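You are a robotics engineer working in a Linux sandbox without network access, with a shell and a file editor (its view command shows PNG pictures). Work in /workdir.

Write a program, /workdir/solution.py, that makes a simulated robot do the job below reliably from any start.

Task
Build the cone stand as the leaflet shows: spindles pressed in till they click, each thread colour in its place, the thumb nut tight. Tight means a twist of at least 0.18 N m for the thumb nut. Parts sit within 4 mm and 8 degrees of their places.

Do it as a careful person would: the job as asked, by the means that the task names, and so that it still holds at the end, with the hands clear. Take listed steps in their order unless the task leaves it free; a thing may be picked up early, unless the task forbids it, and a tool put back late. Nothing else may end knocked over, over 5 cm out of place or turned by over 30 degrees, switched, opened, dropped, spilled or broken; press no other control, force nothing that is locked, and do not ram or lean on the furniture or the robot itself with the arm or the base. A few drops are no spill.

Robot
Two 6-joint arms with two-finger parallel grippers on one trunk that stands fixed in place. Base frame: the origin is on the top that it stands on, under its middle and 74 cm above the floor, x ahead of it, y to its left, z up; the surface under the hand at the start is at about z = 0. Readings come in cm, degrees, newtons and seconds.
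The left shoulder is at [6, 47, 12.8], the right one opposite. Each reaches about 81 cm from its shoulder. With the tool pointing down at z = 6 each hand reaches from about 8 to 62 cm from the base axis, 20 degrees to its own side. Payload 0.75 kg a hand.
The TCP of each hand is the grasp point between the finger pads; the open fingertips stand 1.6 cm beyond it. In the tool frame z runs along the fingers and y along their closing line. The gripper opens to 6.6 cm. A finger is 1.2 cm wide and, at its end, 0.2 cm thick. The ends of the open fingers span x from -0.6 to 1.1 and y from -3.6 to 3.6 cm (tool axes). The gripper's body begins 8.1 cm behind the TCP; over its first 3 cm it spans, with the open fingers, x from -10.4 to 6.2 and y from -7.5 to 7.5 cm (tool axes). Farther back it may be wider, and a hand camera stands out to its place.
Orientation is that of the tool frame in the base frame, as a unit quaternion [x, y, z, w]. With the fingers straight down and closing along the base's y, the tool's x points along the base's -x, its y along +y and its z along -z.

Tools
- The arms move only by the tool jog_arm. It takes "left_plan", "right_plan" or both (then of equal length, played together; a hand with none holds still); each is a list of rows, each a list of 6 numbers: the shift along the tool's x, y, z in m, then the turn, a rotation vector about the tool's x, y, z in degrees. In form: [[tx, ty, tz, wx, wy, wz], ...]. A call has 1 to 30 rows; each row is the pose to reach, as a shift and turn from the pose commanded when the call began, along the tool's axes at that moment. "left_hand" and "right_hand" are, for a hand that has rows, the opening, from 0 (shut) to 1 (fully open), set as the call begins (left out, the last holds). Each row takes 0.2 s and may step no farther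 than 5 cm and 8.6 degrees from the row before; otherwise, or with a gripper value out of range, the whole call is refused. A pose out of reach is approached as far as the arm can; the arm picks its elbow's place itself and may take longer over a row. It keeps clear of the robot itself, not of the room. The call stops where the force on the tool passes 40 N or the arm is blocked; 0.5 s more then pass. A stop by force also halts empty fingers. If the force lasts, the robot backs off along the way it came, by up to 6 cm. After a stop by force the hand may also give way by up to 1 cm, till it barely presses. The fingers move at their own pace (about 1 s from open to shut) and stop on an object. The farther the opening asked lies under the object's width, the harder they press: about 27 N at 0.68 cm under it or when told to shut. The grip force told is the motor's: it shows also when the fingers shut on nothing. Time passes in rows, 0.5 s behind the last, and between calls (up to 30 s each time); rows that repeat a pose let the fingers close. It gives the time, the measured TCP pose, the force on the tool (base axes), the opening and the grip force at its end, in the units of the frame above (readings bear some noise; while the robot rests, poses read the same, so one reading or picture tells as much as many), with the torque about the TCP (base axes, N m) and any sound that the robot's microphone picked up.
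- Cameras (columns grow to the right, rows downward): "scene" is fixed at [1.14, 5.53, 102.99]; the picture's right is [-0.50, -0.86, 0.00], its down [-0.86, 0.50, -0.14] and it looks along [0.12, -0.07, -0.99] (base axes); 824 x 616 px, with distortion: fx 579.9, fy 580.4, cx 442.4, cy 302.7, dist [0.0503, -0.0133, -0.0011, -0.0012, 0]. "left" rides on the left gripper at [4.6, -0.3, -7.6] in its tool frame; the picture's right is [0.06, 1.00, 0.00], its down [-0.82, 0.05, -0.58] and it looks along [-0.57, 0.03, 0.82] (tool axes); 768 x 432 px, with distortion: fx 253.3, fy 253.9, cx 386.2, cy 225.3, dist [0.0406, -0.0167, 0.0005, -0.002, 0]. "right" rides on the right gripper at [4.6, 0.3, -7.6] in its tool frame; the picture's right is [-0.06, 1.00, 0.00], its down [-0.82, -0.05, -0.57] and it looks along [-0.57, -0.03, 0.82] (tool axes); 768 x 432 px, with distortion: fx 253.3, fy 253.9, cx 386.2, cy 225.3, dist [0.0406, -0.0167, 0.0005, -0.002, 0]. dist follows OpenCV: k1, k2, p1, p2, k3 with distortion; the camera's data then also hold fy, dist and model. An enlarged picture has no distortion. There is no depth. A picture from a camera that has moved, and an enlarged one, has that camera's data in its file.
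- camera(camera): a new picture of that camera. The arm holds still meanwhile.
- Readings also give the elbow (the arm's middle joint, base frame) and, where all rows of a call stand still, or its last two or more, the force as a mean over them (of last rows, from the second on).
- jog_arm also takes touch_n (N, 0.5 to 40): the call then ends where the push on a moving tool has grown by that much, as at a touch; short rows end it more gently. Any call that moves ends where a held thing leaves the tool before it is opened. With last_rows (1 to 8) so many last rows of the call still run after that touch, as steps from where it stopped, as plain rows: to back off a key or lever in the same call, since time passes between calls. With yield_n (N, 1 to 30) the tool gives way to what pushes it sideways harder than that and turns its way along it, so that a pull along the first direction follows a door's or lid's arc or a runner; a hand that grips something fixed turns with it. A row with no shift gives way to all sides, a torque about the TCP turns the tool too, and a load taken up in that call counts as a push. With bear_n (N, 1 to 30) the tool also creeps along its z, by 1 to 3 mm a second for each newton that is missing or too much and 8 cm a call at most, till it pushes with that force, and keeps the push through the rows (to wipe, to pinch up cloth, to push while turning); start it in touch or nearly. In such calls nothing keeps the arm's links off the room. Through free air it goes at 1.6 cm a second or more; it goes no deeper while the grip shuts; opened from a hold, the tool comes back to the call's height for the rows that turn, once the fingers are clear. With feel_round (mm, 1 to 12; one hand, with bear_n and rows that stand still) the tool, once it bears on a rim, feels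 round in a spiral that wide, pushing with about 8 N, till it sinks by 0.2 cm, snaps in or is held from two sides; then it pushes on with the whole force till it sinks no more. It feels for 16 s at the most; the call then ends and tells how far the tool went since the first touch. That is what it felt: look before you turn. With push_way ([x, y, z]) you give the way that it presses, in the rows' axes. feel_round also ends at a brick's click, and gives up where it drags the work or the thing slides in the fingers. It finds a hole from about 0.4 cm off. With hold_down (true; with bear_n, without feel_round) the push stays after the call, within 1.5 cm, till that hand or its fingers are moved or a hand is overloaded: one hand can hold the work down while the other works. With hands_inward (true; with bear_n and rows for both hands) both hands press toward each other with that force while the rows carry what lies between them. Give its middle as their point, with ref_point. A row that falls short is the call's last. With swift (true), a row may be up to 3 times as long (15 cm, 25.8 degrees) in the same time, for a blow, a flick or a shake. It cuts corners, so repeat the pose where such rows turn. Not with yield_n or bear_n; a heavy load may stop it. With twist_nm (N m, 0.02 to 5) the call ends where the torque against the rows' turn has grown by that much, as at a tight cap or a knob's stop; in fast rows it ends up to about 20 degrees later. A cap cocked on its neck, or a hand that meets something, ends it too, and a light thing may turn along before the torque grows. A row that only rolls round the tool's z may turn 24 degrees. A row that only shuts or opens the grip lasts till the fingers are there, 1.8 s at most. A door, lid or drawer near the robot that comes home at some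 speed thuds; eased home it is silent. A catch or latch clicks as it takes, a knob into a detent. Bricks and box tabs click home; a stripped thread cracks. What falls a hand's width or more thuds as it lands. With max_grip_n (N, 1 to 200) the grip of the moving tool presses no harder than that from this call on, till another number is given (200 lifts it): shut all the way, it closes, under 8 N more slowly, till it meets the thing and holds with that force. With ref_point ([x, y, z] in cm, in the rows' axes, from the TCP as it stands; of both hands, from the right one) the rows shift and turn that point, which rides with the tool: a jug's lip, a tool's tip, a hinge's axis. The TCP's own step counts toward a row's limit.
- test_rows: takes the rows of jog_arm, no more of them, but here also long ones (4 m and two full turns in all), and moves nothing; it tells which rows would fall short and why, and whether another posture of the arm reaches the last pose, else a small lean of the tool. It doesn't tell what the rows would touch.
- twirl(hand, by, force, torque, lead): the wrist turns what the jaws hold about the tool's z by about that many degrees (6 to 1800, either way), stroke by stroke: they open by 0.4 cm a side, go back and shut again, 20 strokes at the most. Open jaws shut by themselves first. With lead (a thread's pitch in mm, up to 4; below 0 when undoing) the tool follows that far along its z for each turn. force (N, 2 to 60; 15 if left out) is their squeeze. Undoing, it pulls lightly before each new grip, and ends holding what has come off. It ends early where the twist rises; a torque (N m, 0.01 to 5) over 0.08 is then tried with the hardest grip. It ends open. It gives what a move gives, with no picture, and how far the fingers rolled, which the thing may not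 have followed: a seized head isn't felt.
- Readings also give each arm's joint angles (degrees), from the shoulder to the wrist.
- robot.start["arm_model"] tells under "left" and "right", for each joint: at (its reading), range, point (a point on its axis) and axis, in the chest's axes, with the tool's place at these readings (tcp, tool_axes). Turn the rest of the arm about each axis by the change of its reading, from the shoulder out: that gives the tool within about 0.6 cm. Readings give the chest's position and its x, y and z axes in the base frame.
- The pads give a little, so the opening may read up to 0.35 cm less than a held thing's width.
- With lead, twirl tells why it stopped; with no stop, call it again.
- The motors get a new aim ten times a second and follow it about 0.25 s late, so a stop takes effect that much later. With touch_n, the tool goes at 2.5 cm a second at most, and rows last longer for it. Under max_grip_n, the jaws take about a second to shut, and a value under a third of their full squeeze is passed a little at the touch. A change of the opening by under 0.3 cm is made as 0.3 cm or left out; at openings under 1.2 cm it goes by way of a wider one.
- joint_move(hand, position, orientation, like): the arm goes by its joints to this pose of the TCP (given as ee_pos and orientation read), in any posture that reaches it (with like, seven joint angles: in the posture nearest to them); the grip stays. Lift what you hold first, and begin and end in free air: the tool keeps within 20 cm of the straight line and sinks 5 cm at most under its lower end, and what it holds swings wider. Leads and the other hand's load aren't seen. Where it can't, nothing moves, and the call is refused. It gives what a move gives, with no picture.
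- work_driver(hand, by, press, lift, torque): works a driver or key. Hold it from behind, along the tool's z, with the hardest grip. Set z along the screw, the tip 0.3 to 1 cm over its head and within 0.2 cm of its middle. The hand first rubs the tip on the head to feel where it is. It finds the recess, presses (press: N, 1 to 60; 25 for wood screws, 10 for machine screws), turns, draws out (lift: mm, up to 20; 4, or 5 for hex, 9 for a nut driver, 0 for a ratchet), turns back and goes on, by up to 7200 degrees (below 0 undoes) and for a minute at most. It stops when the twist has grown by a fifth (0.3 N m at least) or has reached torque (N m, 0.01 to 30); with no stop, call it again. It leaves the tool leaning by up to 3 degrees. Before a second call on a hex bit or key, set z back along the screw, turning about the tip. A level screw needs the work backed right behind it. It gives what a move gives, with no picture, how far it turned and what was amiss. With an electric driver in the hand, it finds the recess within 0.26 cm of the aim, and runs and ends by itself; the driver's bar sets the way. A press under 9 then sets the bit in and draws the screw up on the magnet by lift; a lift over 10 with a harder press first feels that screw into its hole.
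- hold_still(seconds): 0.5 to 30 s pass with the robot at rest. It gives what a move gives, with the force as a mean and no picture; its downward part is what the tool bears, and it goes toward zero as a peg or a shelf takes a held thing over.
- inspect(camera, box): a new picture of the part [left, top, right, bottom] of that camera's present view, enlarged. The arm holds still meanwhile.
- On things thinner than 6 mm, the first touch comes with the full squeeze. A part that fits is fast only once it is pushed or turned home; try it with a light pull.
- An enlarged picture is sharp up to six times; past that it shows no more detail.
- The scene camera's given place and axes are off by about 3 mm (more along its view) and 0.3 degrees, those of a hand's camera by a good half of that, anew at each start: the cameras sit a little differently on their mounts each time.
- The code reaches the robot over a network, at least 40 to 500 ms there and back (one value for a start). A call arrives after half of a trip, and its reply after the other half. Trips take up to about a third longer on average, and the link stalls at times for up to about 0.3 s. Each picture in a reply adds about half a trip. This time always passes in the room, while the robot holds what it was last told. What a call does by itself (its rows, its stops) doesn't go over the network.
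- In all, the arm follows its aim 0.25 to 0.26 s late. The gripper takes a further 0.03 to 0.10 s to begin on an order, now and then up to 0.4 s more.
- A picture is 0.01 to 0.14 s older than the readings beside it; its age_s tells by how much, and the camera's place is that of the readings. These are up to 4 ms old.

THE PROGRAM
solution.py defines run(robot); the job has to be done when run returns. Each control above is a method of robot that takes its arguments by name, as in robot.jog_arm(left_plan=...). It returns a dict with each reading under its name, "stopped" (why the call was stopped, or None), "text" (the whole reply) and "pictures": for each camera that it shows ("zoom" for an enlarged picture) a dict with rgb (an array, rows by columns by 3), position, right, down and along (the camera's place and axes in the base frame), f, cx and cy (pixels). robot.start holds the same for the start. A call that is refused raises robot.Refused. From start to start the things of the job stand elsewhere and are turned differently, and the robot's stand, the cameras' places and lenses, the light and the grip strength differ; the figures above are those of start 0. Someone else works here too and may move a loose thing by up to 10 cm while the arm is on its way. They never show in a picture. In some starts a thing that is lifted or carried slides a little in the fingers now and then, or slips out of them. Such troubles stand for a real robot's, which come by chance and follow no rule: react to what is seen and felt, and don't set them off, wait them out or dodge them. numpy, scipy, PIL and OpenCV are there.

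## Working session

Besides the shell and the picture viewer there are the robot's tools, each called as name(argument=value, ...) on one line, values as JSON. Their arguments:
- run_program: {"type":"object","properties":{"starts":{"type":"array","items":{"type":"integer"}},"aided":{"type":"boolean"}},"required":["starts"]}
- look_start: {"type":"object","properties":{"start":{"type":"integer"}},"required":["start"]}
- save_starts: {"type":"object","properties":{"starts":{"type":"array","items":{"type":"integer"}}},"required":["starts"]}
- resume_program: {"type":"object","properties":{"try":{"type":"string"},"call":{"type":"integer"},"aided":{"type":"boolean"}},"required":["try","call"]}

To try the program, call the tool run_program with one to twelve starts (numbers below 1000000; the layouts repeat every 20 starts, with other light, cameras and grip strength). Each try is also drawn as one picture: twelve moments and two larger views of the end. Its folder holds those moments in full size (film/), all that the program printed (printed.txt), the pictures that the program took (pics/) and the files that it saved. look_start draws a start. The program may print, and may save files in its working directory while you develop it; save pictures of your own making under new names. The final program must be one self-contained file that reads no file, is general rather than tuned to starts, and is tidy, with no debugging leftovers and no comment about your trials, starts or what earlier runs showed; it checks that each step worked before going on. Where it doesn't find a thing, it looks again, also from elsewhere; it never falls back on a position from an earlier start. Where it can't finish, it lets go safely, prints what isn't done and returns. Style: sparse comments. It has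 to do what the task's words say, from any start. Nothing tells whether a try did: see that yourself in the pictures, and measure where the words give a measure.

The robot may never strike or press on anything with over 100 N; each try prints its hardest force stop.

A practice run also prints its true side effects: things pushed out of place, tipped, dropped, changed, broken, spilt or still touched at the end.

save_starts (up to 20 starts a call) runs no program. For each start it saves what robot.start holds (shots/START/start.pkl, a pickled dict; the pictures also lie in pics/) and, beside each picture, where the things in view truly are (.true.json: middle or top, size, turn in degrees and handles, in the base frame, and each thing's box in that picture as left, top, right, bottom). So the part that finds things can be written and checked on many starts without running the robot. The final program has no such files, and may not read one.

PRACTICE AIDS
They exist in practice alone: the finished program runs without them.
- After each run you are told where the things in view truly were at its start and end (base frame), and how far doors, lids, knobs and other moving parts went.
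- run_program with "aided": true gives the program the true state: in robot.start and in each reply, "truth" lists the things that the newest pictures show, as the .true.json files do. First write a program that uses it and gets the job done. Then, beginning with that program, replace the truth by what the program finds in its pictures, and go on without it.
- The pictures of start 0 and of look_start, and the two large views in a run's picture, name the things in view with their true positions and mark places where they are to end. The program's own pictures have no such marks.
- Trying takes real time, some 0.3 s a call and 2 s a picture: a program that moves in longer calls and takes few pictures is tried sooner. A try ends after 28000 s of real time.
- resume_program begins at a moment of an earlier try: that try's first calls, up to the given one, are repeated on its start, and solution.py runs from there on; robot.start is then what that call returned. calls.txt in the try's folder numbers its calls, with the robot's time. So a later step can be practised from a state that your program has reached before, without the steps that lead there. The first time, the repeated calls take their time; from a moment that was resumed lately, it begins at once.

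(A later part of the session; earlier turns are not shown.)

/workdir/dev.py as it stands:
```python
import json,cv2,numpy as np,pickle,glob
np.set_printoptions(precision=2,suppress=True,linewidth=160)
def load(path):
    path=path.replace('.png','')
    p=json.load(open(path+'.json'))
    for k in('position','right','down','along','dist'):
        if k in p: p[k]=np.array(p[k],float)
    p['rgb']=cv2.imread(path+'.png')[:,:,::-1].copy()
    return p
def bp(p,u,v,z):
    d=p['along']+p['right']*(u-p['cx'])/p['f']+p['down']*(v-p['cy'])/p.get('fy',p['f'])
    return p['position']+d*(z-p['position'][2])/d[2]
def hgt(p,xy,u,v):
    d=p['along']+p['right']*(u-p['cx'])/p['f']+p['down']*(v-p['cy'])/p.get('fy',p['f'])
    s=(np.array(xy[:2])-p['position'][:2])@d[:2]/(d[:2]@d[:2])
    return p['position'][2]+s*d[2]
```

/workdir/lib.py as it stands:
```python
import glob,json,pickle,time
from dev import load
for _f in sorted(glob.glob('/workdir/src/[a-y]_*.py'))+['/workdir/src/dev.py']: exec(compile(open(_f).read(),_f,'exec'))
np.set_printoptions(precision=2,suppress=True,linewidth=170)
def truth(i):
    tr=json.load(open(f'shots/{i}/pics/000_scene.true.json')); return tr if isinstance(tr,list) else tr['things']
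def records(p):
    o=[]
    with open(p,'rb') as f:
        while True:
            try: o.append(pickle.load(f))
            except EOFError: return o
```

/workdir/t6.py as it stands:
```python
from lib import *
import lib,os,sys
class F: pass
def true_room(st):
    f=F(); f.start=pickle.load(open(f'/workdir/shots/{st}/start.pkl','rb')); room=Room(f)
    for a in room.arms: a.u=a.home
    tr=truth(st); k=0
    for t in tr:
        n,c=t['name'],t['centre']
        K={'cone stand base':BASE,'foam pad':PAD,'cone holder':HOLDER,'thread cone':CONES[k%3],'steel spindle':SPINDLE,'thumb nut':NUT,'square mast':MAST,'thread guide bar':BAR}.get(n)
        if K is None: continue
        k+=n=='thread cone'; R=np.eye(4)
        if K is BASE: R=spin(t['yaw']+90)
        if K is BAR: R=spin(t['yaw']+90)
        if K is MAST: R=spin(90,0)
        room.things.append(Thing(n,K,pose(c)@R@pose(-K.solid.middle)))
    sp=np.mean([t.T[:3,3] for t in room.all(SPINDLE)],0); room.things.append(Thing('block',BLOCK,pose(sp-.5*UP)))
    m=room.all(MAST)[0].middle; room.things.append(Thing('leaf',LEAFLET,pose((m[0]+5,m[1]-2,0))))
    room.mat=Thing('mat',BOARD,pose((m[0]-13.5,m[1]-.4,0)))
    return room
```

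```bash
cd /workdir && cat mock.py && head -c 5000 /tmp/m0/notes.txt
```

```text
# rough offline stand-in for the robot: flow checks only.  mock.py START [first step] [drop=N ...]
from t6 import *
import lib
Arm.aim=lambda s,u,slack:s.forward(u)
COL={'white':(215,210,200),'steel':(170,165,160),'black':(35,35,35),'red':(170,40,45),'yellow':(190,160,50),'blue':(45,70,150),'teal':(40,120,115),'wood':(190,140,80),'grey':(115,120,128)}
@lru_cache(None)
def faces(solid):
    o=[]
    for pl in solid.planes:
        pts=solid.corners[((solid.corners@pl[:,:3].T+pl[:,3]).max(1)<.01)]
        for p in np.unique(pl.round(3),axis=0):
            f=pts[abs(pts@p[:3]+p[3])<.03]
            if len(f)>2: o.append((p,f))
    return o
def disc(c,r): return (np.r_[0,0,1,-c[2]-.01],lathe((0,r))+c)
def sq(c,r): return (np.r_[0,0,1,-c[2]-.01],box((-r,r),(-r,r),(0,))+c)
DECAL={BASE:[disc(np.r_[h,PLATE],.55) for h in HOLES]+[sq(np.r_[SOCKET,SOCKET_TOP],.75)],PAD:[disc(UP,.6)],HOLDER:[disc(4.5*UP,.58)],NUT:[disc(1.5*UP,.41)],**{c:[disc(9.6*UP,.9)] for c in CONES}}
class Mock:
    class Refused(Exception): pass
    def __init__(s,st,drops):
        s.w=true_room(st); s.st=pickle.load(open(f'/workdir/shots/{st}/start.pkl','rb')); s.t=0; s.drops=drops; s.picks=0; s.turned=0; s.rng=np.random.default_rng(st)
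        for t in s.w.things:
            if t.kind is LEAFLET: t.T=pose((s.w.mat.middle[0]+20,s.w.mat.middle[1],0))
        s.A={a.name:a for a in s.w.arms}; s.C={}
        for a in s.w.arms: a.gap=6.6; s.C[a.name]=a.tool
        s.start=s.reply(); s.start['pictures']={n:s.pic(n) for n in ('left','right')}
    def reply(s,text='',stopped=None):
        r={'chest position':s.st['chest position'],'time':s.t,'text':text,'stopped':stopped}
        for n,a in s.A.items(): r.update({n+'_ee_pos':a.tool[:3,3],n+'_orientation':Rotation.from_matrix(a.tool[:3,:3]).as_quat(),n+'_finger_gap':a.gap,n+'_contact_force':(0,0,0),n+'_ft_torque':(0,0,0),n+'_grasp_force':0})
        return r
    def pic(s,n,b=None):
        p=dict(s.st['pictures'][n]); H,W=p['rgb'].shape[:2]; T=View(p).T
        if n!='scene': T=s.A[n].tool@s.mount(n)
        f,cx,cy=p['f'],p['cx'],p['cy']
        if b: k=W/(b[2]-b[0]); f,cx,cy=f*k,(cx-b[0])*k,(cy-b[1])*k
        im=np.full((H,W,3),(185,145,95),np.float32); Z=np.full((H,W),1e4,np.float32); X,Y=np.meshgrid((np.arange(W)-cx)/f,(np.arange(H)-cy)/f)
        items=[(faces(t.kind.solid),t.T,COL[t.kind.tone]) for t in s.w.things+[s.w.mat]]+[(DECAL[t.kind],t.T,(12,12,12)) for t in s.w.things if t.kind in DECAL]
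        items+=[(faces(FING(round(a.gap,1))),a.tool,(25,25,25)) for a in s.w.arms]
        for fs,M,c in items:
            N=inv(T)@M
            for pl,pts in fs:
                P=put(N,pts); nn=N[:3,:3]@pl[:3]; d=pl[3]-nn@N[:3,3]
                if d<=0 or P[:,2].max()<.5: continue
                P=P[P[:,2]>.5] if P[:,2].min()<.5 and len(P)>4 else P
                if P[:,2].min()<.5:
                    P=np.vstack([p_ for p_ in P if p_[2]>=.5]+[a+(b_-a)*(.5-a[2])/(b_[2]-a[2]) for a in P for b_ in P if a[2]<.5<b_[2]])
                uv=P[:,:2]/P[:,2:]*f+(cx,cy); lo=np.clip(uv.min(0),0,(W,H)).astype(int); hi=np.clip(uv.max(0)+2,0,(W,H)).astype(int)
                if (hi<=lo).any(): continue
                m=np.zeros((hi-lo)[::-1],np.uint8); cv2.fillConvexPoly(m,cv2.convexHull(((uv-lo)*16).astype(np.int32)),1,8,4); sl=np.s_[lo[1]:hi[1],lo[0]:hi[0]]
                z=-d/np.minimum(nn[0]*X[sl]+nn[1]*Y[sl]+nn[2],-1e-4); m=(m>0)&(z<Z[sl]); Z[sl][m]=z[m]
                im[sl][m]=np.array(c)*(.72+.3*(M[:3,:3]@pl[:3])@unit((.5,.25,.8)))
        return dict(rgb=np.clip(im+s.rng.normal(0,1.5,im.shape),0,255).astype(np.uint8),position=T[:3,3],right=T[:3,0],down=T[:3,1],along=T[:3,2],f=f,cx=cx,cy=cy)
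    def mount(s,n): return s.A[n].mount
    def camera(s,camera): return {**s.reply(),'pictures':{camera:s.pic(camera)}}
    def inspect(s,camera,box): return {**s.reply(),'pictures':{'zoom':s.pic(camera,box)}}
    def seat(s,t):
        B=s.w.base.T; L=put(inv(B),t.T[:3,3]); K=t.kind
        z={SPINDLE:SPINDLE_FOOT,PAD:PLATE,MAST:PLATE,BAR:PLATE+SHAFT,NUT:PLATE+TENON+max(THREAD-s.turned/3600,0)}.get(K,PLATE+1)
        for h in ([SOCKET] if K in (MAST,BAR,NUT) else HOLES):
            if norm(L[:2]-h)<.45 and t.T[2,2]>.9: return put(B,(*h,z))
    def land(s,t):
        p=s.seat(t)
        if p is not None: t.T=pose(p,spin(heading_of(t.T[:3,0])))
        else: t.T=raised(t.T,MAT-t.corners[:,2].min())
    def jog_arm(s,left_plan=None,right_plan=None,left_hand=None,right_hand=None,twist_nm=None,**k):
        n='left' if left_plan else 'right'; rows=np.array(left_plan or right_plan); hand=left_hand if left_plan else right_hand; a=s.A[n]; s.t+=.2*len(rows)+1; text=''
        D=[nudge(r*(100,100,100,1,1,1)) for r in rows]
        for A,B in zip([np.eye(4)]+D,D):
            if norm(A[:3,3]-B[:3,3])>5 or norm(angles(inv(A)@B))>8.6: raise s.Refused('step')
        if hand is not None:
            if hand==0 and not a.held:
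                P=put(a.tool,PINCH); t=min((t for t in s.w.things if t.kind is not BASE),key=lambda t:t.kind.solid.distance(t.T,P[None]))
                a.gap=0
                if t.kind.solid.distance(t.T,P[None])<.7:
                    a.held,a.grasp=t,inv(t.T)@a.tool; s.picks+=1; s.moves=0
                    a.gap=min(grips(t.kind),key=lambda g:norm(put(g.T,PINCH)-put(a.grasp,PINCH))).width-.05
            elif hand>0:
                if a.held: s.land(a.held); a.held=None
                a.gap=hand*6.6
        C0=s.C[n]
        for d in D:
            old=a.tool; s.C[n]=C0@d; a.u=a.inverse(s.C[n]); a.follow(); t=a.held
            if t:
                p=s.seat(t); lift=p[2]-t.T[2,3] if p is not None else MAT-t.corners[:,2].min() if t.kind is not SPINDLE or t.T[2,2]<.9 else 0
                if lift>0:
                    a.u=a.inverse(raised(s.C[n],lift)); a.follow()
                    if t.kind is SPINDLE and p is not None: text='heard: click'
                if twist_nm:
                    s.turned-=angles(a.tool@inv(old))[2]
                    if s.turned>2700: s.C[n]=a.tool; return s.reply('','twist')
                s.moves+=1
                if s.picks in s.drops and s.moves>s.drops[s.picks]:
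                    del s.drops[s.picks]; a.held=None; a.gap=0; s.C[n]=a.tool
                    for _ in range(99):
                        P=t.middle+s.rng.normal(0,4,3); on=s.w.base.kind.solid.distance(s.w.base.T,(P*(1,1,0)+UP)[None])<-.5
                        t.T=resting(t.kind,P,s.rng.uniform(0,360),bool(t.kind.flanks) and t.kind is not NUT,MAT+PLATE*on)
                        if t.kind.solid.distance(t.T,s.w.cloud(but=[t])+(0,0,-.15))>.1: break
                    print('DROP',t.name,t.middle,t.T[:3,2],on); return s.reply('','the held thing left the tool')
            else:
                c=min(hand_solid(round(a.gap,1)).distance(a.tool,s.w.cloud()),9) if len(D)>6 and a.gap>0 else 9
                if c<-.3: print('HIT',n,round(c,1),a.tool[:3,3],DEV.calls)
        return s.reply(text)
@lru_cache(None)
def FING(gap): return Solid([(FINGER[:12]+(0,gap/2,0))*(1,side,1) for side in (-1,1)],9)
if __name__=='__main__':
    st=int(sys.argv[1]); m=Mock(st,{int(x.split(':')[0]):int(x.split(':')[1]) for x in sys.argv[2:]}); d='/tmp/m%d'%st; os.system('rm -rf %s; mkdir %s'%(d,d)); os.chdir(d)
    lib.fit_fingers=lambda *a:None; DEV.shot=lambda *a:None; DEV.keep=lambda *a:None; t0=time.time()
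    dev_guard(run)(m); print(st,'calls',DEV.calls,'sim %.0f cpu %.0f'%(m.t,time.time()-t0))
  !! left call 1 
  !! right call 2 
found base 0.94 [25.68 -1.58  3.58] -1.02 [0.94 0.71 0.5 ]
found leaflet 0.93 [51.27 -1.8  12.98] -0.15 [0.93 0.49 0.49]
found spindle block 0.91 [14.69 21.37  2.06] 0.07 [0.91 0.58 0.58]
found red cone 0.86 [ 23.18 -19.97   5.4 ] 0. [0.86]
found yellow cone 0.9 [ 31.37 -19.54   5.46] 0. [0.9  0.45]
found blue cone 0.89 [ 27.76 -27.94   5.44] 0. [0.89 0.42 0.34]
found guide bar 0.89 [11.67 -1.27  1.32] 178.89 [0.89 0.66 0.55]
found foam pad 0.95 [24.12 16.99  1.1 ] -0. [0.95 0.92 0.9 ]
found foam pad 0.92 [23.36 30.56  1.13] -0. [0.92 0.9  0.36]
found foam pad 0.9 [32.9  29.28  1.1 ] 0. [0.9  0.36 0.36]
found cone holder 0.96 [ 18.28 -35.58   2.82] 0. [0.96 0.94 0.94]
found cone holder 0.94 [  9.1  -15.49   2.84] 0. [0.94 0.94 0.54]
found cone holder 0.94 [ 11.71 -23.88   2.84] 0. [0.94 0.54]
found mast 0.87 [37.05 -1.44  2.18] 0.44 [0.87 0.7  0.66]
found thumb nut 0.92 [36.81 18.77  1.36] -0. [0.92]
  !! left call 4 
cal left 0 15 0.98 235 [ 0.05 -0.03  0.05] [ 0.13  0.2  -0.02]
  !! left call 6 
cal left 0 42 0.95 214 [0.01 0.07 0.04] [-0.05  0.18 -0.1 ]
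  !! left call 8 
cal left -50 25 0.84 200 [-0.1   0.03 -0.05] [-0.03 -0.31  0.02]
  !! left call 10 
cal left -25 15 0.91 212 [-0.06 -0.03 -0.14] [-0.11 -0.17  0.01]
offsets left [-0.16  0.07 -0.   -0.01  0.01 -0.15] [0.1  0.05 0.01]
  !! left call 12 
  !! right call 13 
cal right 0 15 0.98 235 [0.24 0.07 0.07] [-0.11  0.63  0.04]
  !! right call 15 
cal right -50 25 0.84 197 [-0.48 -0.05  0.03] [-0.31 -1.02 -0.17]
  !! right call 17 
cal right -25 15 0.91 214 [-0.08  0.04 -0.05] [ 0.06 -0.19 -0.07]
offsets right [-0.22 -0.37  0.5  -0.03 -0.08 -0.28] [-0.06  0.32  0.01]
  !! right call 19 
STATE ready call 19 time 34.2
plan spindle left 0.62 3.2 tilt 20. at [0. 0. 4.] [-64.43 -27.95 152.42  -6.    35.91  14.76]
  !! left call 21 
locate spindle 0.78 [0.91 0.89] moved [ 0.08  0.27 -0.03] z 1.34 free 7.95 [ 0.17 -0.65  0.43]
  !! left call 23 
  trim [ 0.  0. -0.] [ 0.01 -0.05 -0.13]
  !! left call 24 
  trim [-0.01 -0.01 -0.  ] [ 0.01 -0.05 -0.19]
  !! left call 25 
grip spindle 0.95 1. [ 0.    0.01 -0.  ] 0
  !! left call 26 
  !! left call 27 
watch 6.3 [-90.  42.]
  !! right call 28 
  gauge base [-0.01  0.    0.   -0.    0.   -0.06] ndle [-0.23 -0.01  0.18  0.01  1.98 -0.01] cam [-0.03  0.    0.06 -0.46  0.07 -0.03] cam [-0.02 -0.08 -0.02 -0.03 -0.05  0.14] 39/58 148/154 38/41 36/43 rough [ 0.02  0.05 -0.16 -0.03 -0.11 -0.04]
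  gauge base [ 0.  0.  0. -0. -0. -0.] ndle [-0.    0.01 -0.03  0.1   0.14 -0.05] cam [-0.    0.    0.03  0.03 -0.04 -0.02] cam [-0.    0.01  0.01  0.02 -0.01 -0.  ] 35/58 146/156 34/41 34/43 rough 
lined spindle [0.85 0.81] [-0.31  0.06  0.23] [-0.36  2.11 -0.3 ] release 0.
  !! left call 31 
  !! left call 32 
  !! left call 33 
  !! left call 34 
  !! left call 35 
  !! left call 36 
  sunk -0.45 [0.01 0.  ] Fz 0
watch 6.14 [-90.  42.]
  gauge base [-0.01 -0.01 -0.   -0.   -0.    0.19] ndle [ 0.24  0.05  0.02  0.98  4.74 -0.5 ] cam [ 0.04  0.   -0.31  0.31  0.68  0.75] cam [ 0.08 -0.08 -0.   -0.03 -0.09 -0.21] 14/26 143/149 25/28 28/30 rough [-0.04  0.13 -0.1   0.04  0.   -0.04]
  gauge base [-0.   -0.    0.   -0.   -0.    0.02] ndle [ 0.03 -0.02 -0.01 -0.2   0.04  0.1 ] cam [ 0.02 -0.01 -0.01 -0.01  0.06  0.1 ] cam [-0.01 -0.03  0.02 -0.06 -0.01 -0.01] 14/25 152/163 21/31 26/31 rough 
  is in 0.76 -0.29 [-0.03  0.85] 6.29
  !! left call 39 
  !! left call 40 
watch 4.8 [-90.  42.]
watch 8.04 [-15.  53.]
  !! right call 42 
  gauge base [ 0.    0.02  0.    0.    0.   -0.14] ndle [-0.18 -0.04  0.09 -1.04 -6.35  0.48] cam [-0.1   0.01  0.18 -0.28 -0.06 -0.56] cam [-0.07  0.04 -0.03 -0.03  0.11  0.16] cam [ 0.04  0.06  0.01 -0.02  0.13  0.03] 49/62 149/155 147/155 40/44 44/44 26/26 rough [-0.13 -0.    0.09 -0.01  0.    0.    0.08  0.08  0.06]
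  gauge base [ 0. -0.  0.  0. -0. -0.] ndle [ 0.04  0.   -0.05  0.1  -0.79 -0.04] cam [-0.    0.02  0.02  0.16 -0.07 -0.13] cam [-0.01  0.03  0.01  0.09  0.   -0.01] cam [-0.   -0.    0.01  0.   -0.   -0.  ] 44/61 148/156 146/151 37/41 40/45 23/27 rough 
lined spindle [0.92 0.88] [-0.18 -0.04  0.19] [-1.08 -7.28 -0.37] release 0.
  !! left call 45 
watch 5.43 [-15.  53.]
watch 7.4 [-90.  42.]
  !! right call 47 
  gauge base [-0.01 -0.   -0.    0.    0.   -0.02] ndle [-0.01 -0.01  0.   -0.08  0.26  0.03] cam [ 0.02 -0.02  0.01 -0.22 -0.04 -0.  ] cam [-0.    0.01  0.02  0.03 -0.04  0.03] cam [-0.03 -0.09 -0.04 -0.05 -0.01  0.08] 41/57 146/152 151/157 38/41 26/26 40/45 rough [ 0.03 -0.02 -0.15 -0.   -0.    0.01 -0.03 -0.09 -0.04]
  gauge base [ 0.  0.  0. -0. -0.  0.] ndle [ 0.02  0.   -0.02  0.08 -0.33 -0.03] cam [-0.    0.01  0.01  0.13 -0.05 -0.07] cam [-0.   -0.    0.    0.01  0.    0.  ] cam [ 0.    0.02  0.01  0.05 -0.02 -0.01] 36/57 148/152 149/157 37/41 26/26 41/45 rough 
lined spindle [0.91 0.93] [ 0.03 -0.01  0.  ] [-0.09 -0.17 -0.09] release 0.
  !! left call 50 
  !! left call 51 
  !! left call 52 
  !! left call 53 
  !! left call 54 
  !! le
```

```bash
cd /workdir && grep -v '!!' /tmp/m0/notes.txt | sed -n '40,110p' | cut -c1-260; cat src/dev.py
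```

```text
watch 4.8 [-90.  42.]
watch 8.04 [-15.  53.]
  gauge base [ 0.    0.02  0.    0.    0.   -0.14] ndle [-0.18 -0.04  0.09 -1.04 -6.35  0.48] cam [-0.1   0.01  0.18 -0.28 -0.06 -0.56] cam [-0.07  0.04 -0.03 -0.03  0.11  0.16] cam [ 0.04  0.06  0.01 -0.02  0.13  0.03] 49/62 149/155 147/155 40/44 44/44 26/26 
  gauge base [ 0. -0.  0.  0. -0. -0.] ndle [ 0.04  0.   -0.05  0.1  -0.79 -0.04] cam [-0.    0.02  0.02  0.16 -0.07 -0.13] cam [-0.01  0.03  0.01  0.09  0.   -0.01] cam [-0.   -0.    0.01  0.   -0.   -0.  ] 44/61 148/156 146/151 37/41 40/45 23/27 rough 
lined spindle [0.92 0.88] [-0.18 -0.04  0.19] [-1.08 -7.28 -0.37] release 0.
watch 5.43 [-15.  53.]
watch 7.4 [-90.  42.]
  gauge base [-0.01 -0.   -0.    0.    0.   -0.02] ndle [-0.01 -0.01  0.   -0.08  0.26  0.03] cam [ 0.02 -0.02  0.01 -0.22 -0.04 -0.  ] cam [-0.    0.01  0.02  0.03 -0.04  0.03] cam [-0.03 -0.09 -0.04 -0.05 -0.01  0.08] 41/57 146/152 151/157 38/41 26/26 40/45 
  gauge base [ 0.  0.  0. -0. -0.  0.] ndle [ 0.02  0.   -0.02  0.08 -0.33 -0.03] cam [-0.    0.01  0.01  0.13 -0.05 -0.07] cam [-0.   -0.    0.    0.01  0.    0.  ] cam [ 0.    0.02  0.01  0.05 -0.02 -0.01] 36/57 148/152 149/157 37/41 26/26 41/45 rough 
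lined spindle [0.91 0.93] [ 0.03 -0.01  0.  ] [-0.09 -0.17 -0.09] release 0.
  sunk -0.45 [-0.  0.] Fz 0
watch 6.14 [-90.  42.]
  gauge base [-0.01 -0.03 -0.   -0.   -0.    0.13] ndle [ 0.08  0.01 -0.01  0.25  8.44 -0.12] cam [ 0.2   0.01 -0.28  0.38  0.51  0.53] cam [ 0.07 -0.09  0.02 -0.12 -0.11 -0.14] 14/26 143/149 26/28 28/30 rough [-0.02  0.08 -0.07  0.02 -0.01 -0.02]
  gauge base [-0.   -0.   -0.   -0.   -0.    0.02] ndle [ 0.01  0.    0.   -0.08  0.31  0.04] cam [ 0.01 -0.02 -0.01 -0.03  0.05  0.09] cam [-0.02 -0.02  0.   -0.05  0.01 -0.  ] 14/26 153/165 23/30 22/28 rough 
  is in 0.78 -0.22 [-0.03  1.1 ] 10.03
watch 4.8 [-89.  42.]
watch 6.37 [-0. 62.]
  gauge base [ 0.01  0.03  0.    0.   -0.   -0.08] ndle [-0.26 -0.    0.18 -0.12 -6.13  0.07] cam [-0.25  0.05  0.06 -0.03  0.06 -0.34] cam [-0.05  0.06 -0.05  0.09  0.12  0.08] cam [ 0.03  0.07  0.13 -0.12  0.06  0.  ] 59/72 146/152 177/181 40/43 39/44 25/30 
  gauge base [ 0.    0.    0.    0.    0.   -0.02] ndle [-0.02 -0.    0.01  0.    0.12  0.  ] cam [-0.   -0.01  0.01 -0.06  0.   -0.04] cam [-0.01  0.   -0.   -0.01  0.02  0.02] cam [-0.    0.    0.    0.    0.01 -0.  ] 59/69 146/153 173/176 33/41 29/46 13/34 
lined spindle [0.95 0.62] [-0.48  0.03  0.2 ] [-0.23 -5.94 -0.41] release 0.
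watch 6.3 [-90.  42.]
watch 8.01 [-15.  53.]
  gauge base [-0.01  0.01  0.    0.    0.   -0.03] ndle [ 0.07 -0.   -0.05 -0.05 -0.94  0.02] cam [ 0.01 -0.02  0.13 -0.16 -0.06  0.09] cam [-0.02 -0.1   0.01 -0.06 -0.09  0.05] cam [ 0.01  0.02  0.   -0.11  0.19  0.  ] 48/60 153/159 151/155 37/41 39/45 34/35 
  gauge base [ 0.  0.  0.  0. -0. -0.] ndle [ 0.02  0.   -0.02  0.07 -0.17 -0.03] cam [ 0.01  0.    0.02  0.04 -0.06 -0.06] cam [-0.01  0.   -0.01  0.01  0.02 -0.  ] cam [-0.01  0.01  0.01  0.05  0.01 -0.  ] 43/60 148/158 147/153 35/41 37/45 18/28 rough 
lined spindle [0.91 0.79] [ 0.1  -0.01  0.07] [-0.11 -1.23 -0.01] release 0.
  sunk -0.49 [0. 0.] Fz 0
watch 6.1 [-15.  53.]
  gauge base [-0.    0.01  0.   -0.   -0.    0.09] ndle [-0.17  0.02  0.11  0.49  7.24 -0.24] cam [-0.09  0.03  0.    0.11  0.24  0.34] cam [ 0.03 -0.02  0.04 -0.   -0.12 -0.07] 14/27 129/131 28/28 8/13 rough [-0.01  0.04 -0.03 -0.   -0.    0.02]
  gauge base [-0.   -0.    0.   -0.    0.    0.01] ndle [-0.   -0.    0.02  0.03  0.33 -0.02] cam [0.05 0.05 0.05 0.01 0.04 0.03] cam [-0.01  0.    0.    0.01  0.03 -0.  ] 14/26 131/136 23/29 6/36 rough 
  in hand 0.9 [ 0.51 -0.03 -0.46] [ -0.68 -16.64   0.24]
  gauge base [ 0.01 -0.01 -0.    0.    0.    0.02] ndle [ 0.07 -0.   -0.06 -0.12 -0.08  0.03] cam [ 0.04 -0.07 -0.09 -0.02  0.04  0.04] cam [ 0.01  0.    0.   -0.01 -0.01 -0.02] 24/36 130/135 28/28 6/12 rough 
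  is in 0.85 -0.08 [ 0.   -0.11] 8.16
watch 5.42 [-15.  53.]
watch 7.38 [-90.  42.]
  gauge base [ 0.    0.    0.    0.    0.   -0.22] ndle [ 0.07 -0.   -0.05 -0.09 -0.06  0.02] cam [ 0.09 -0.07  0.24 -0.75 -1.08 -0.75] cam [-0.02  0.05 -0.02  0.05  0.    0.2 ] cam [-0.02 -0.09 -0.01 -0.12 -0.09  0.15] 55/71 148/152 149/155 37/42 21/24 29/36 
  gauge base [ 0.   -0.   -0.    0.    0.   -0.01] ndle [-0.05 -0.    0.02  0.02 -0.37 -0.01] cam [-0.02 -0.02 -0.06  0.02 -0.06 -0.1 ] cam [ 0.    0.    0.01  0.02 -0.    0.01] cam [-0.01  0.01 -0.01  0.02  0.02  0.01] 54/71 146/152 146/154 33/44 5/23 21/36 r
  in hand 0.8 [-0.13  0.07  0.42] [ 0.68  6.58 -0.19]
  gauge base [ 0.   -0.   -0.    0.   -0.    0.01] ndle [-0.07 -0.03 -0.04 -0.08  1.11  0.03] cam [-0.01  0.05 -0.01  0.21  0.02 -0.08] cam [ 0.    0.    0.    0.   -0.01 -0.  ] cam [-0.    0.05 -0.01  0.12  0.03 -0.01] 53/69 146/152 146/154 32/44 26/26 35/42 
lined spindle [0.92 0.83] [-0.21  0.02  0.55] [-0.11  6.13 -1.26] release 0.
watch 4.8 [-90.  42.]
watch 8.02 [-15.  53.]
  gauge base [-0.   -0.   -0.    0.    0.    0.05] ndle [-0.05 -0.03  0.05 -0.37  0.46  0.14] cam [ 0.    0.01 -0.06  0.08  0.08  0.11] cam [-0.03 -0.03 -0.01 -0.04  0.07 -0.04] cam [ 0.    0.06  0.03 -0.02  0.16  0.07] 40/57 148/154 151/156 39/42 38/44 26/26 
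  gauge base [ 0.   -0.    0.    0.   -0.    0.01] ndle [ 0.01  0.   -0.01  0.05 -0.15 -0.02] cam [-0.    0.01  0.    0.12 -0.02 -0.02] cam [-0.01  0.01  0.    0.04  0.01 -0.01] cam [-0.   -0.    0.    0.    0.01 -0.01] 36/57 145/155 147/154 37/41 40/44 24/26 
lined spindle [0.9  0.91] [-0.04 -0.02 -0.01] [-0.1   0.37  0.26] release 0.
  sunk -0.67 [0. 0.] Fz 0
watch 6.09 [-15.  53.]
  gauge base [-0.01  0.01 -0.   -0.   -0.    0.18] ndle [-0.16  0.02  0.16  0.59  6.65 -0.26] cam [-0.12  0.09 -0.02  0.19  0.54  0.7 ] cam [ 0.02 -0.04  0.02 -0.03 -0.04 -0.16] 13/25 128/131 24/26 11/11 rough [-0.03  0.1  -0.08  0.   -0.    0.02]
  gauge base [ 0.   -0.01 -0.   -0.    0.    0.04] ndle [ 0.04 -0.01 -0.02 -0.1  -2.55  0.05] cam [ 0.06 -0.03 -0.06  0.02  0.    0.08] cam [ 0.    0.01  0.01  0.04  0.01 -0.02] 16/27 129/134 20/27 18/27 rough 
  is in 0.7 -0.66 [0.02 0.17] 5.51
  press 6. -1.21 [-0.16  0.45] Fz 0
CLICK True
watch 6.09 [-15.  53.]
  gauge base [ 0.01 -0.    0.    0.    0.   -0.19] ndle [ 0.01 -0.   -0.   -0.12 -0.12  0.  ] cam [ 0.09 -0.07  0.07 -0.26 -0.54 -0.66] cam [-0.01  0.03 -0.    0.02 -0.01  0.15] 26/45 131/134 51/58 50/58 rough [ 0.01 -0.03 -0.01  0.    0.    0.  ]
  gauge base [ 0.  0.  0.  0. -0. -0.] ndle [ 0. -0. -0. -0.  0. -0.] cam [ 0.    0.01  0.01  0.04 -0.04 -0.04] cam [-0.    0.    0.    0.02  0.01  0.01] 22/47 129/134 47/58 50/58 rough 
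SEATED? spindle 0.84 [ 0.01 -0.   -0.  ] [-0.12 -0.12  0.  ]
STATE step0 call 105 time 163.8
plan spindle left 0.04 3.2 tilt 0. at [0. 0. 4.] [-70.85  -6.16 130.8   -0.44  54.95 -10.62]
locate spindle 0.84 [0.93 0.8 ] moved [-0.    0.11  0.01] z 1.37 free 4.69 [ 0.2  -0.3   0.68]
  trim [ 0.01  0.   -0.  ] [ 0.   -0.01 -0.04]
  trim [ 0.01  0.   -0.  ] [ 0.   -0.01 -0.04]
grip spindle 0.95 1. [ 0.   -0.01 -0.  ] 0
explore [1.61 2.2 ]
  explored 19 4
watch 5.49 [-33.  57.]
  gauge base [ 0.    0.    0.   -0.    0.   -0.01] ndle [ 0.09 -0.01  0.11 -0.19 -1.39 -0.  ] cam [-0.03 -0.04  0.11 -0.4   0.3  -0.04] cam [-0.01  0.   -0.04  0.01  0.06 -0.  ] 65/66 132/132 32/34 26/26 rough [ 0.    0.01 -0.    0.    0.01 -0.01]
  gauge base [ 0. -0. -0.  0.  0.  0.] ndle [-0.01  0.01  0.07  0.03  0.03  0.  ] cam [ 0.01  0.   -0.04  0.03 -0.07 -0.01] cam [-0.01  0.    0.01  0.02  0.02 -0.  ] 68/70 126/133 25/35 27/27 rough 
lined spindle [0.96 0.84] [ 0.08 -0.08  0.23] [-0.54 -1.12 -0.03] release 0.
  sunk -0.47 [-0.  0.] Fz 0
watch 6.16 [-33.  57.]
  gauge base [ 0.   -0.01 -0.    0.    0.    0.01] ndle [ 0.15 -0.01 -0.56 -0.04 -4.01 -0.  ] cam [ 0.04  0.02 -0.03  0.07 -0.34  0.05] cam [-0.01 -0.01  0.01 -0.05  0.03 -0.01] 50/50 108/109 21/22 13/13 rough [ 0.03  0.02 -0.   -0.01 -0.    0.03]
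  gauge base [ 0.    0.    0.   -0.    0.    0.01] ndle [ 0.01 -0.01  0.11 -0.13  1.32 -0.01] cam [-0.01  0.    0.04 -0.03 -0.02 -0.01] cam [-0.02  0.01  0.01  0.09  0.06 -0.01] 57/59 112/120 26/30 21/24 rough 
class Dev:
    first = 0; calls = 0; truth = []; now = 0
    def stage(self, room, tag):
        dev_save(room, tag); self.troubles = max(self.troubles - 1, 0)
    def trouble(self, room, error):
        self.note('TROUBLE', repr(error)[:150], 'call', self.calls); dev_truth('trouble', [getattr(error, 'thing', Thing('none', 0, 0)).name])
        self.troubles += 1
        assert self.troubles < self.most
    def nut(self, arm, tag):
        o = []
        for t in arm.reply.get('truth') or []:
            if t['name'] == 'thumb nut': o += [t['centre'], t['yaw']]
            if t['name'] in ('cone stand base', 'thread guide bar'): o += [t['name'][-3:], t['yaw'], t['tilt']]
        self.note(tag[:60], *o, 'Fz', arm.force[2], 'Tz', arm.reply[arm.name + '_ft_torque'][2], 'gap', arm.gap, arm.reply[arm.name + '_grasp_force'])
    def nut_test(self, *a): pass
    on = False; troubles = 0; most = 5; n = 0; log = []; tag = ''
    def overlay(self, links, D, matched, owner):
        self.last = (links, D, matched, owner)
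    def draw(self, name):
        links, D, matched, owner = self.last; ims = {}
        for k, (view, edges, place) in enumerate(links):
            im = ims.setdefault(id(view), view.rgb[:, :, ::-1].copy())
            if len(edges):
                for p, ok in zip(view.trace(place(D), edges)[0], matched[owner == k]):
                    cv2.circle(im, (int(p[0] * 16), int(p[1] * 16)), 20, (0, 200, 0) if ok else (0, 0, 255), -1, cv2.LINE_AA, 4)
        for j, im in enumerate(ims.values()):
            cv2.imwrite('%s_%d.jpg' % (name, j), im)
    def shot(self, tag):
        self.n += 1; self.draw('f%03d_%s' % (self.n, tag.replace(' ', '')))
    def note(self, *a):
        with open('notes.txt', 'a') as f:
            f.write(' '.join(np.array2string(np.asarray(x), precision=2, suppress_small=True, max_line_width=300) if isinstance(x, (np.ndarray, float, np.floating)) else str(x) for x in a) + '\n')
    def heard(self, arm):
        extra = [l for l in arm.reply['text'].split('\n') if not l.startswith(('left_', 'right_', 'time', 'chest')) and 'joints allow' not in l]
        if extra: self.note('  !!', arm.name, 'call', self.calls, ' / '.join(extra)[:200])
    def keep(self, name, x):
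        import pickle
        with open(name + '.pkl', 'ab') as f: pickle.dump(x, f)
DEV = Dev()
def dev_truth(tag, names=None):
    for t in DEV.truth:
        if 'foot_top_z' in t and (names is None or t['name'].split()[-1] in [n.split()[-1] for n in names]): DEV.note('   TRUE', tag, t['name'], t['centre'], t['yaw'], t['tilt'], t['foot_top_z'])
def dev_near(part):
    for t in DEV.truth:
        if 'foot_top_z' in t and t['name'].split()[-1] == part.name.split()[-1] and norm(np.array(t['centre'][:2]) - part.middle[:2]) < 5: DEV.note('   TRUE', t['name'], t['centre'], t['yaw'], t['tilt'], t['foot_top_z'])
def dev_say(arm, tag):
    DEV.note(' >', tag, 'tcp', arm.tool[:3, 3], 'tilt', angles(arm.tool @ spin(180, 1)), 'F', arm.force, 'gap', arm.gap)
KINDS = [BASE, SPINDLE, PAD, HOLDER, *CONES, MAST, BAR, NUT, BLOCK, LEAFLET]
def dev_save(room, tag):
    import pickle
    st = dict(things=[(t.name, KINDS.index(t.kind), t.T, room.things.index(t.carrier) if t.carrier else None) for t in room.things], scene=room.scene_shift, mat=room.mat.T,
              arms=[{**{k: getattr(a, k) for k in ('offsets', 'shift', 'fix', 'slack', 'grasp', 'width', 'mount', 'told_mount', 'u', 'gap', 'pushed')}, 'held': room.things.index(a.held) if a.held else None,
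                     'lens': (a.lens.f, a.lens.centre, a.lens.distortion)} for a in room.arms], calls=DEV.calls)
    pickle.dump(st, open('state_%s.pkl' % tag, 'wb')); DEV.note('STATE', tag, 'call', DEV.calls, 'time', DEV.now)
def dev_load(robot, st):
    start = dict(robot.start)
    if 'chest position' not in start: start['chest position'] = (0, 0, 12.8)
    pic = dict(rgb=np.zeros((432, 768, 3), np.uint8), right=(1, 0, 0), down=(0, 1, 0), along=(0, 0, 1), position=(0, 0, 0), f=1, cx=1, cy=1)
    start['pictures'] = dict(left=pic, right=pic)
    for h in ('left', 'right'):
        for k, v in (('_ee_pos', (30, 0, 20)), ('_orientation', (0, 1, 0, 0)), ('_finger_gap', 6.6), ('_contact_force', (0, 0, 0))): start.setdefault(h + k, v)
    robot.start = start
    room = Room(robot); room.scene_shift = st['scene']; room.mat = Thing('mat', BOARD, st['mat'])
    room.things = [Thing(n, KINDS[k], T) for n, k, T, b in st['things']]
    for t, (n, k, T, b) in zip(room.things, st['things']): t.carrier = None if b is None else room.things[b]
    for a, d in zip(room.arms, st['arms']):
        d = dict(d); h = d.pop('held'); a.lens.f, a.lens.centre, a.lens.distortion = d.pop('lens')
        for k, v in d.items(): setattr(a, k, v)
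        a.held = None if h is None else room.things[h]
    DEV.calls = st['calls']
    return room
class Counted:
    def __init__(s, robot): s.r = robot; s.start = robot.start; s.Refused = robot.Refused; DEV.calls = 0
    def __getattr__(s, n):
        def call(**k):
            DEV.calls += 1; r = getattr(s.r, n)(**k); DEV.now = r.get('time', DEV.now); return r
        return call
def dev_guard(f):
    def run(robot):
        try: f(Counted(robot))
        except Exception as e:
            import traceback; DEV.note('CRASH', traceback.format_exc()); print('CRASH', repr(e)[:150])
    return run
```

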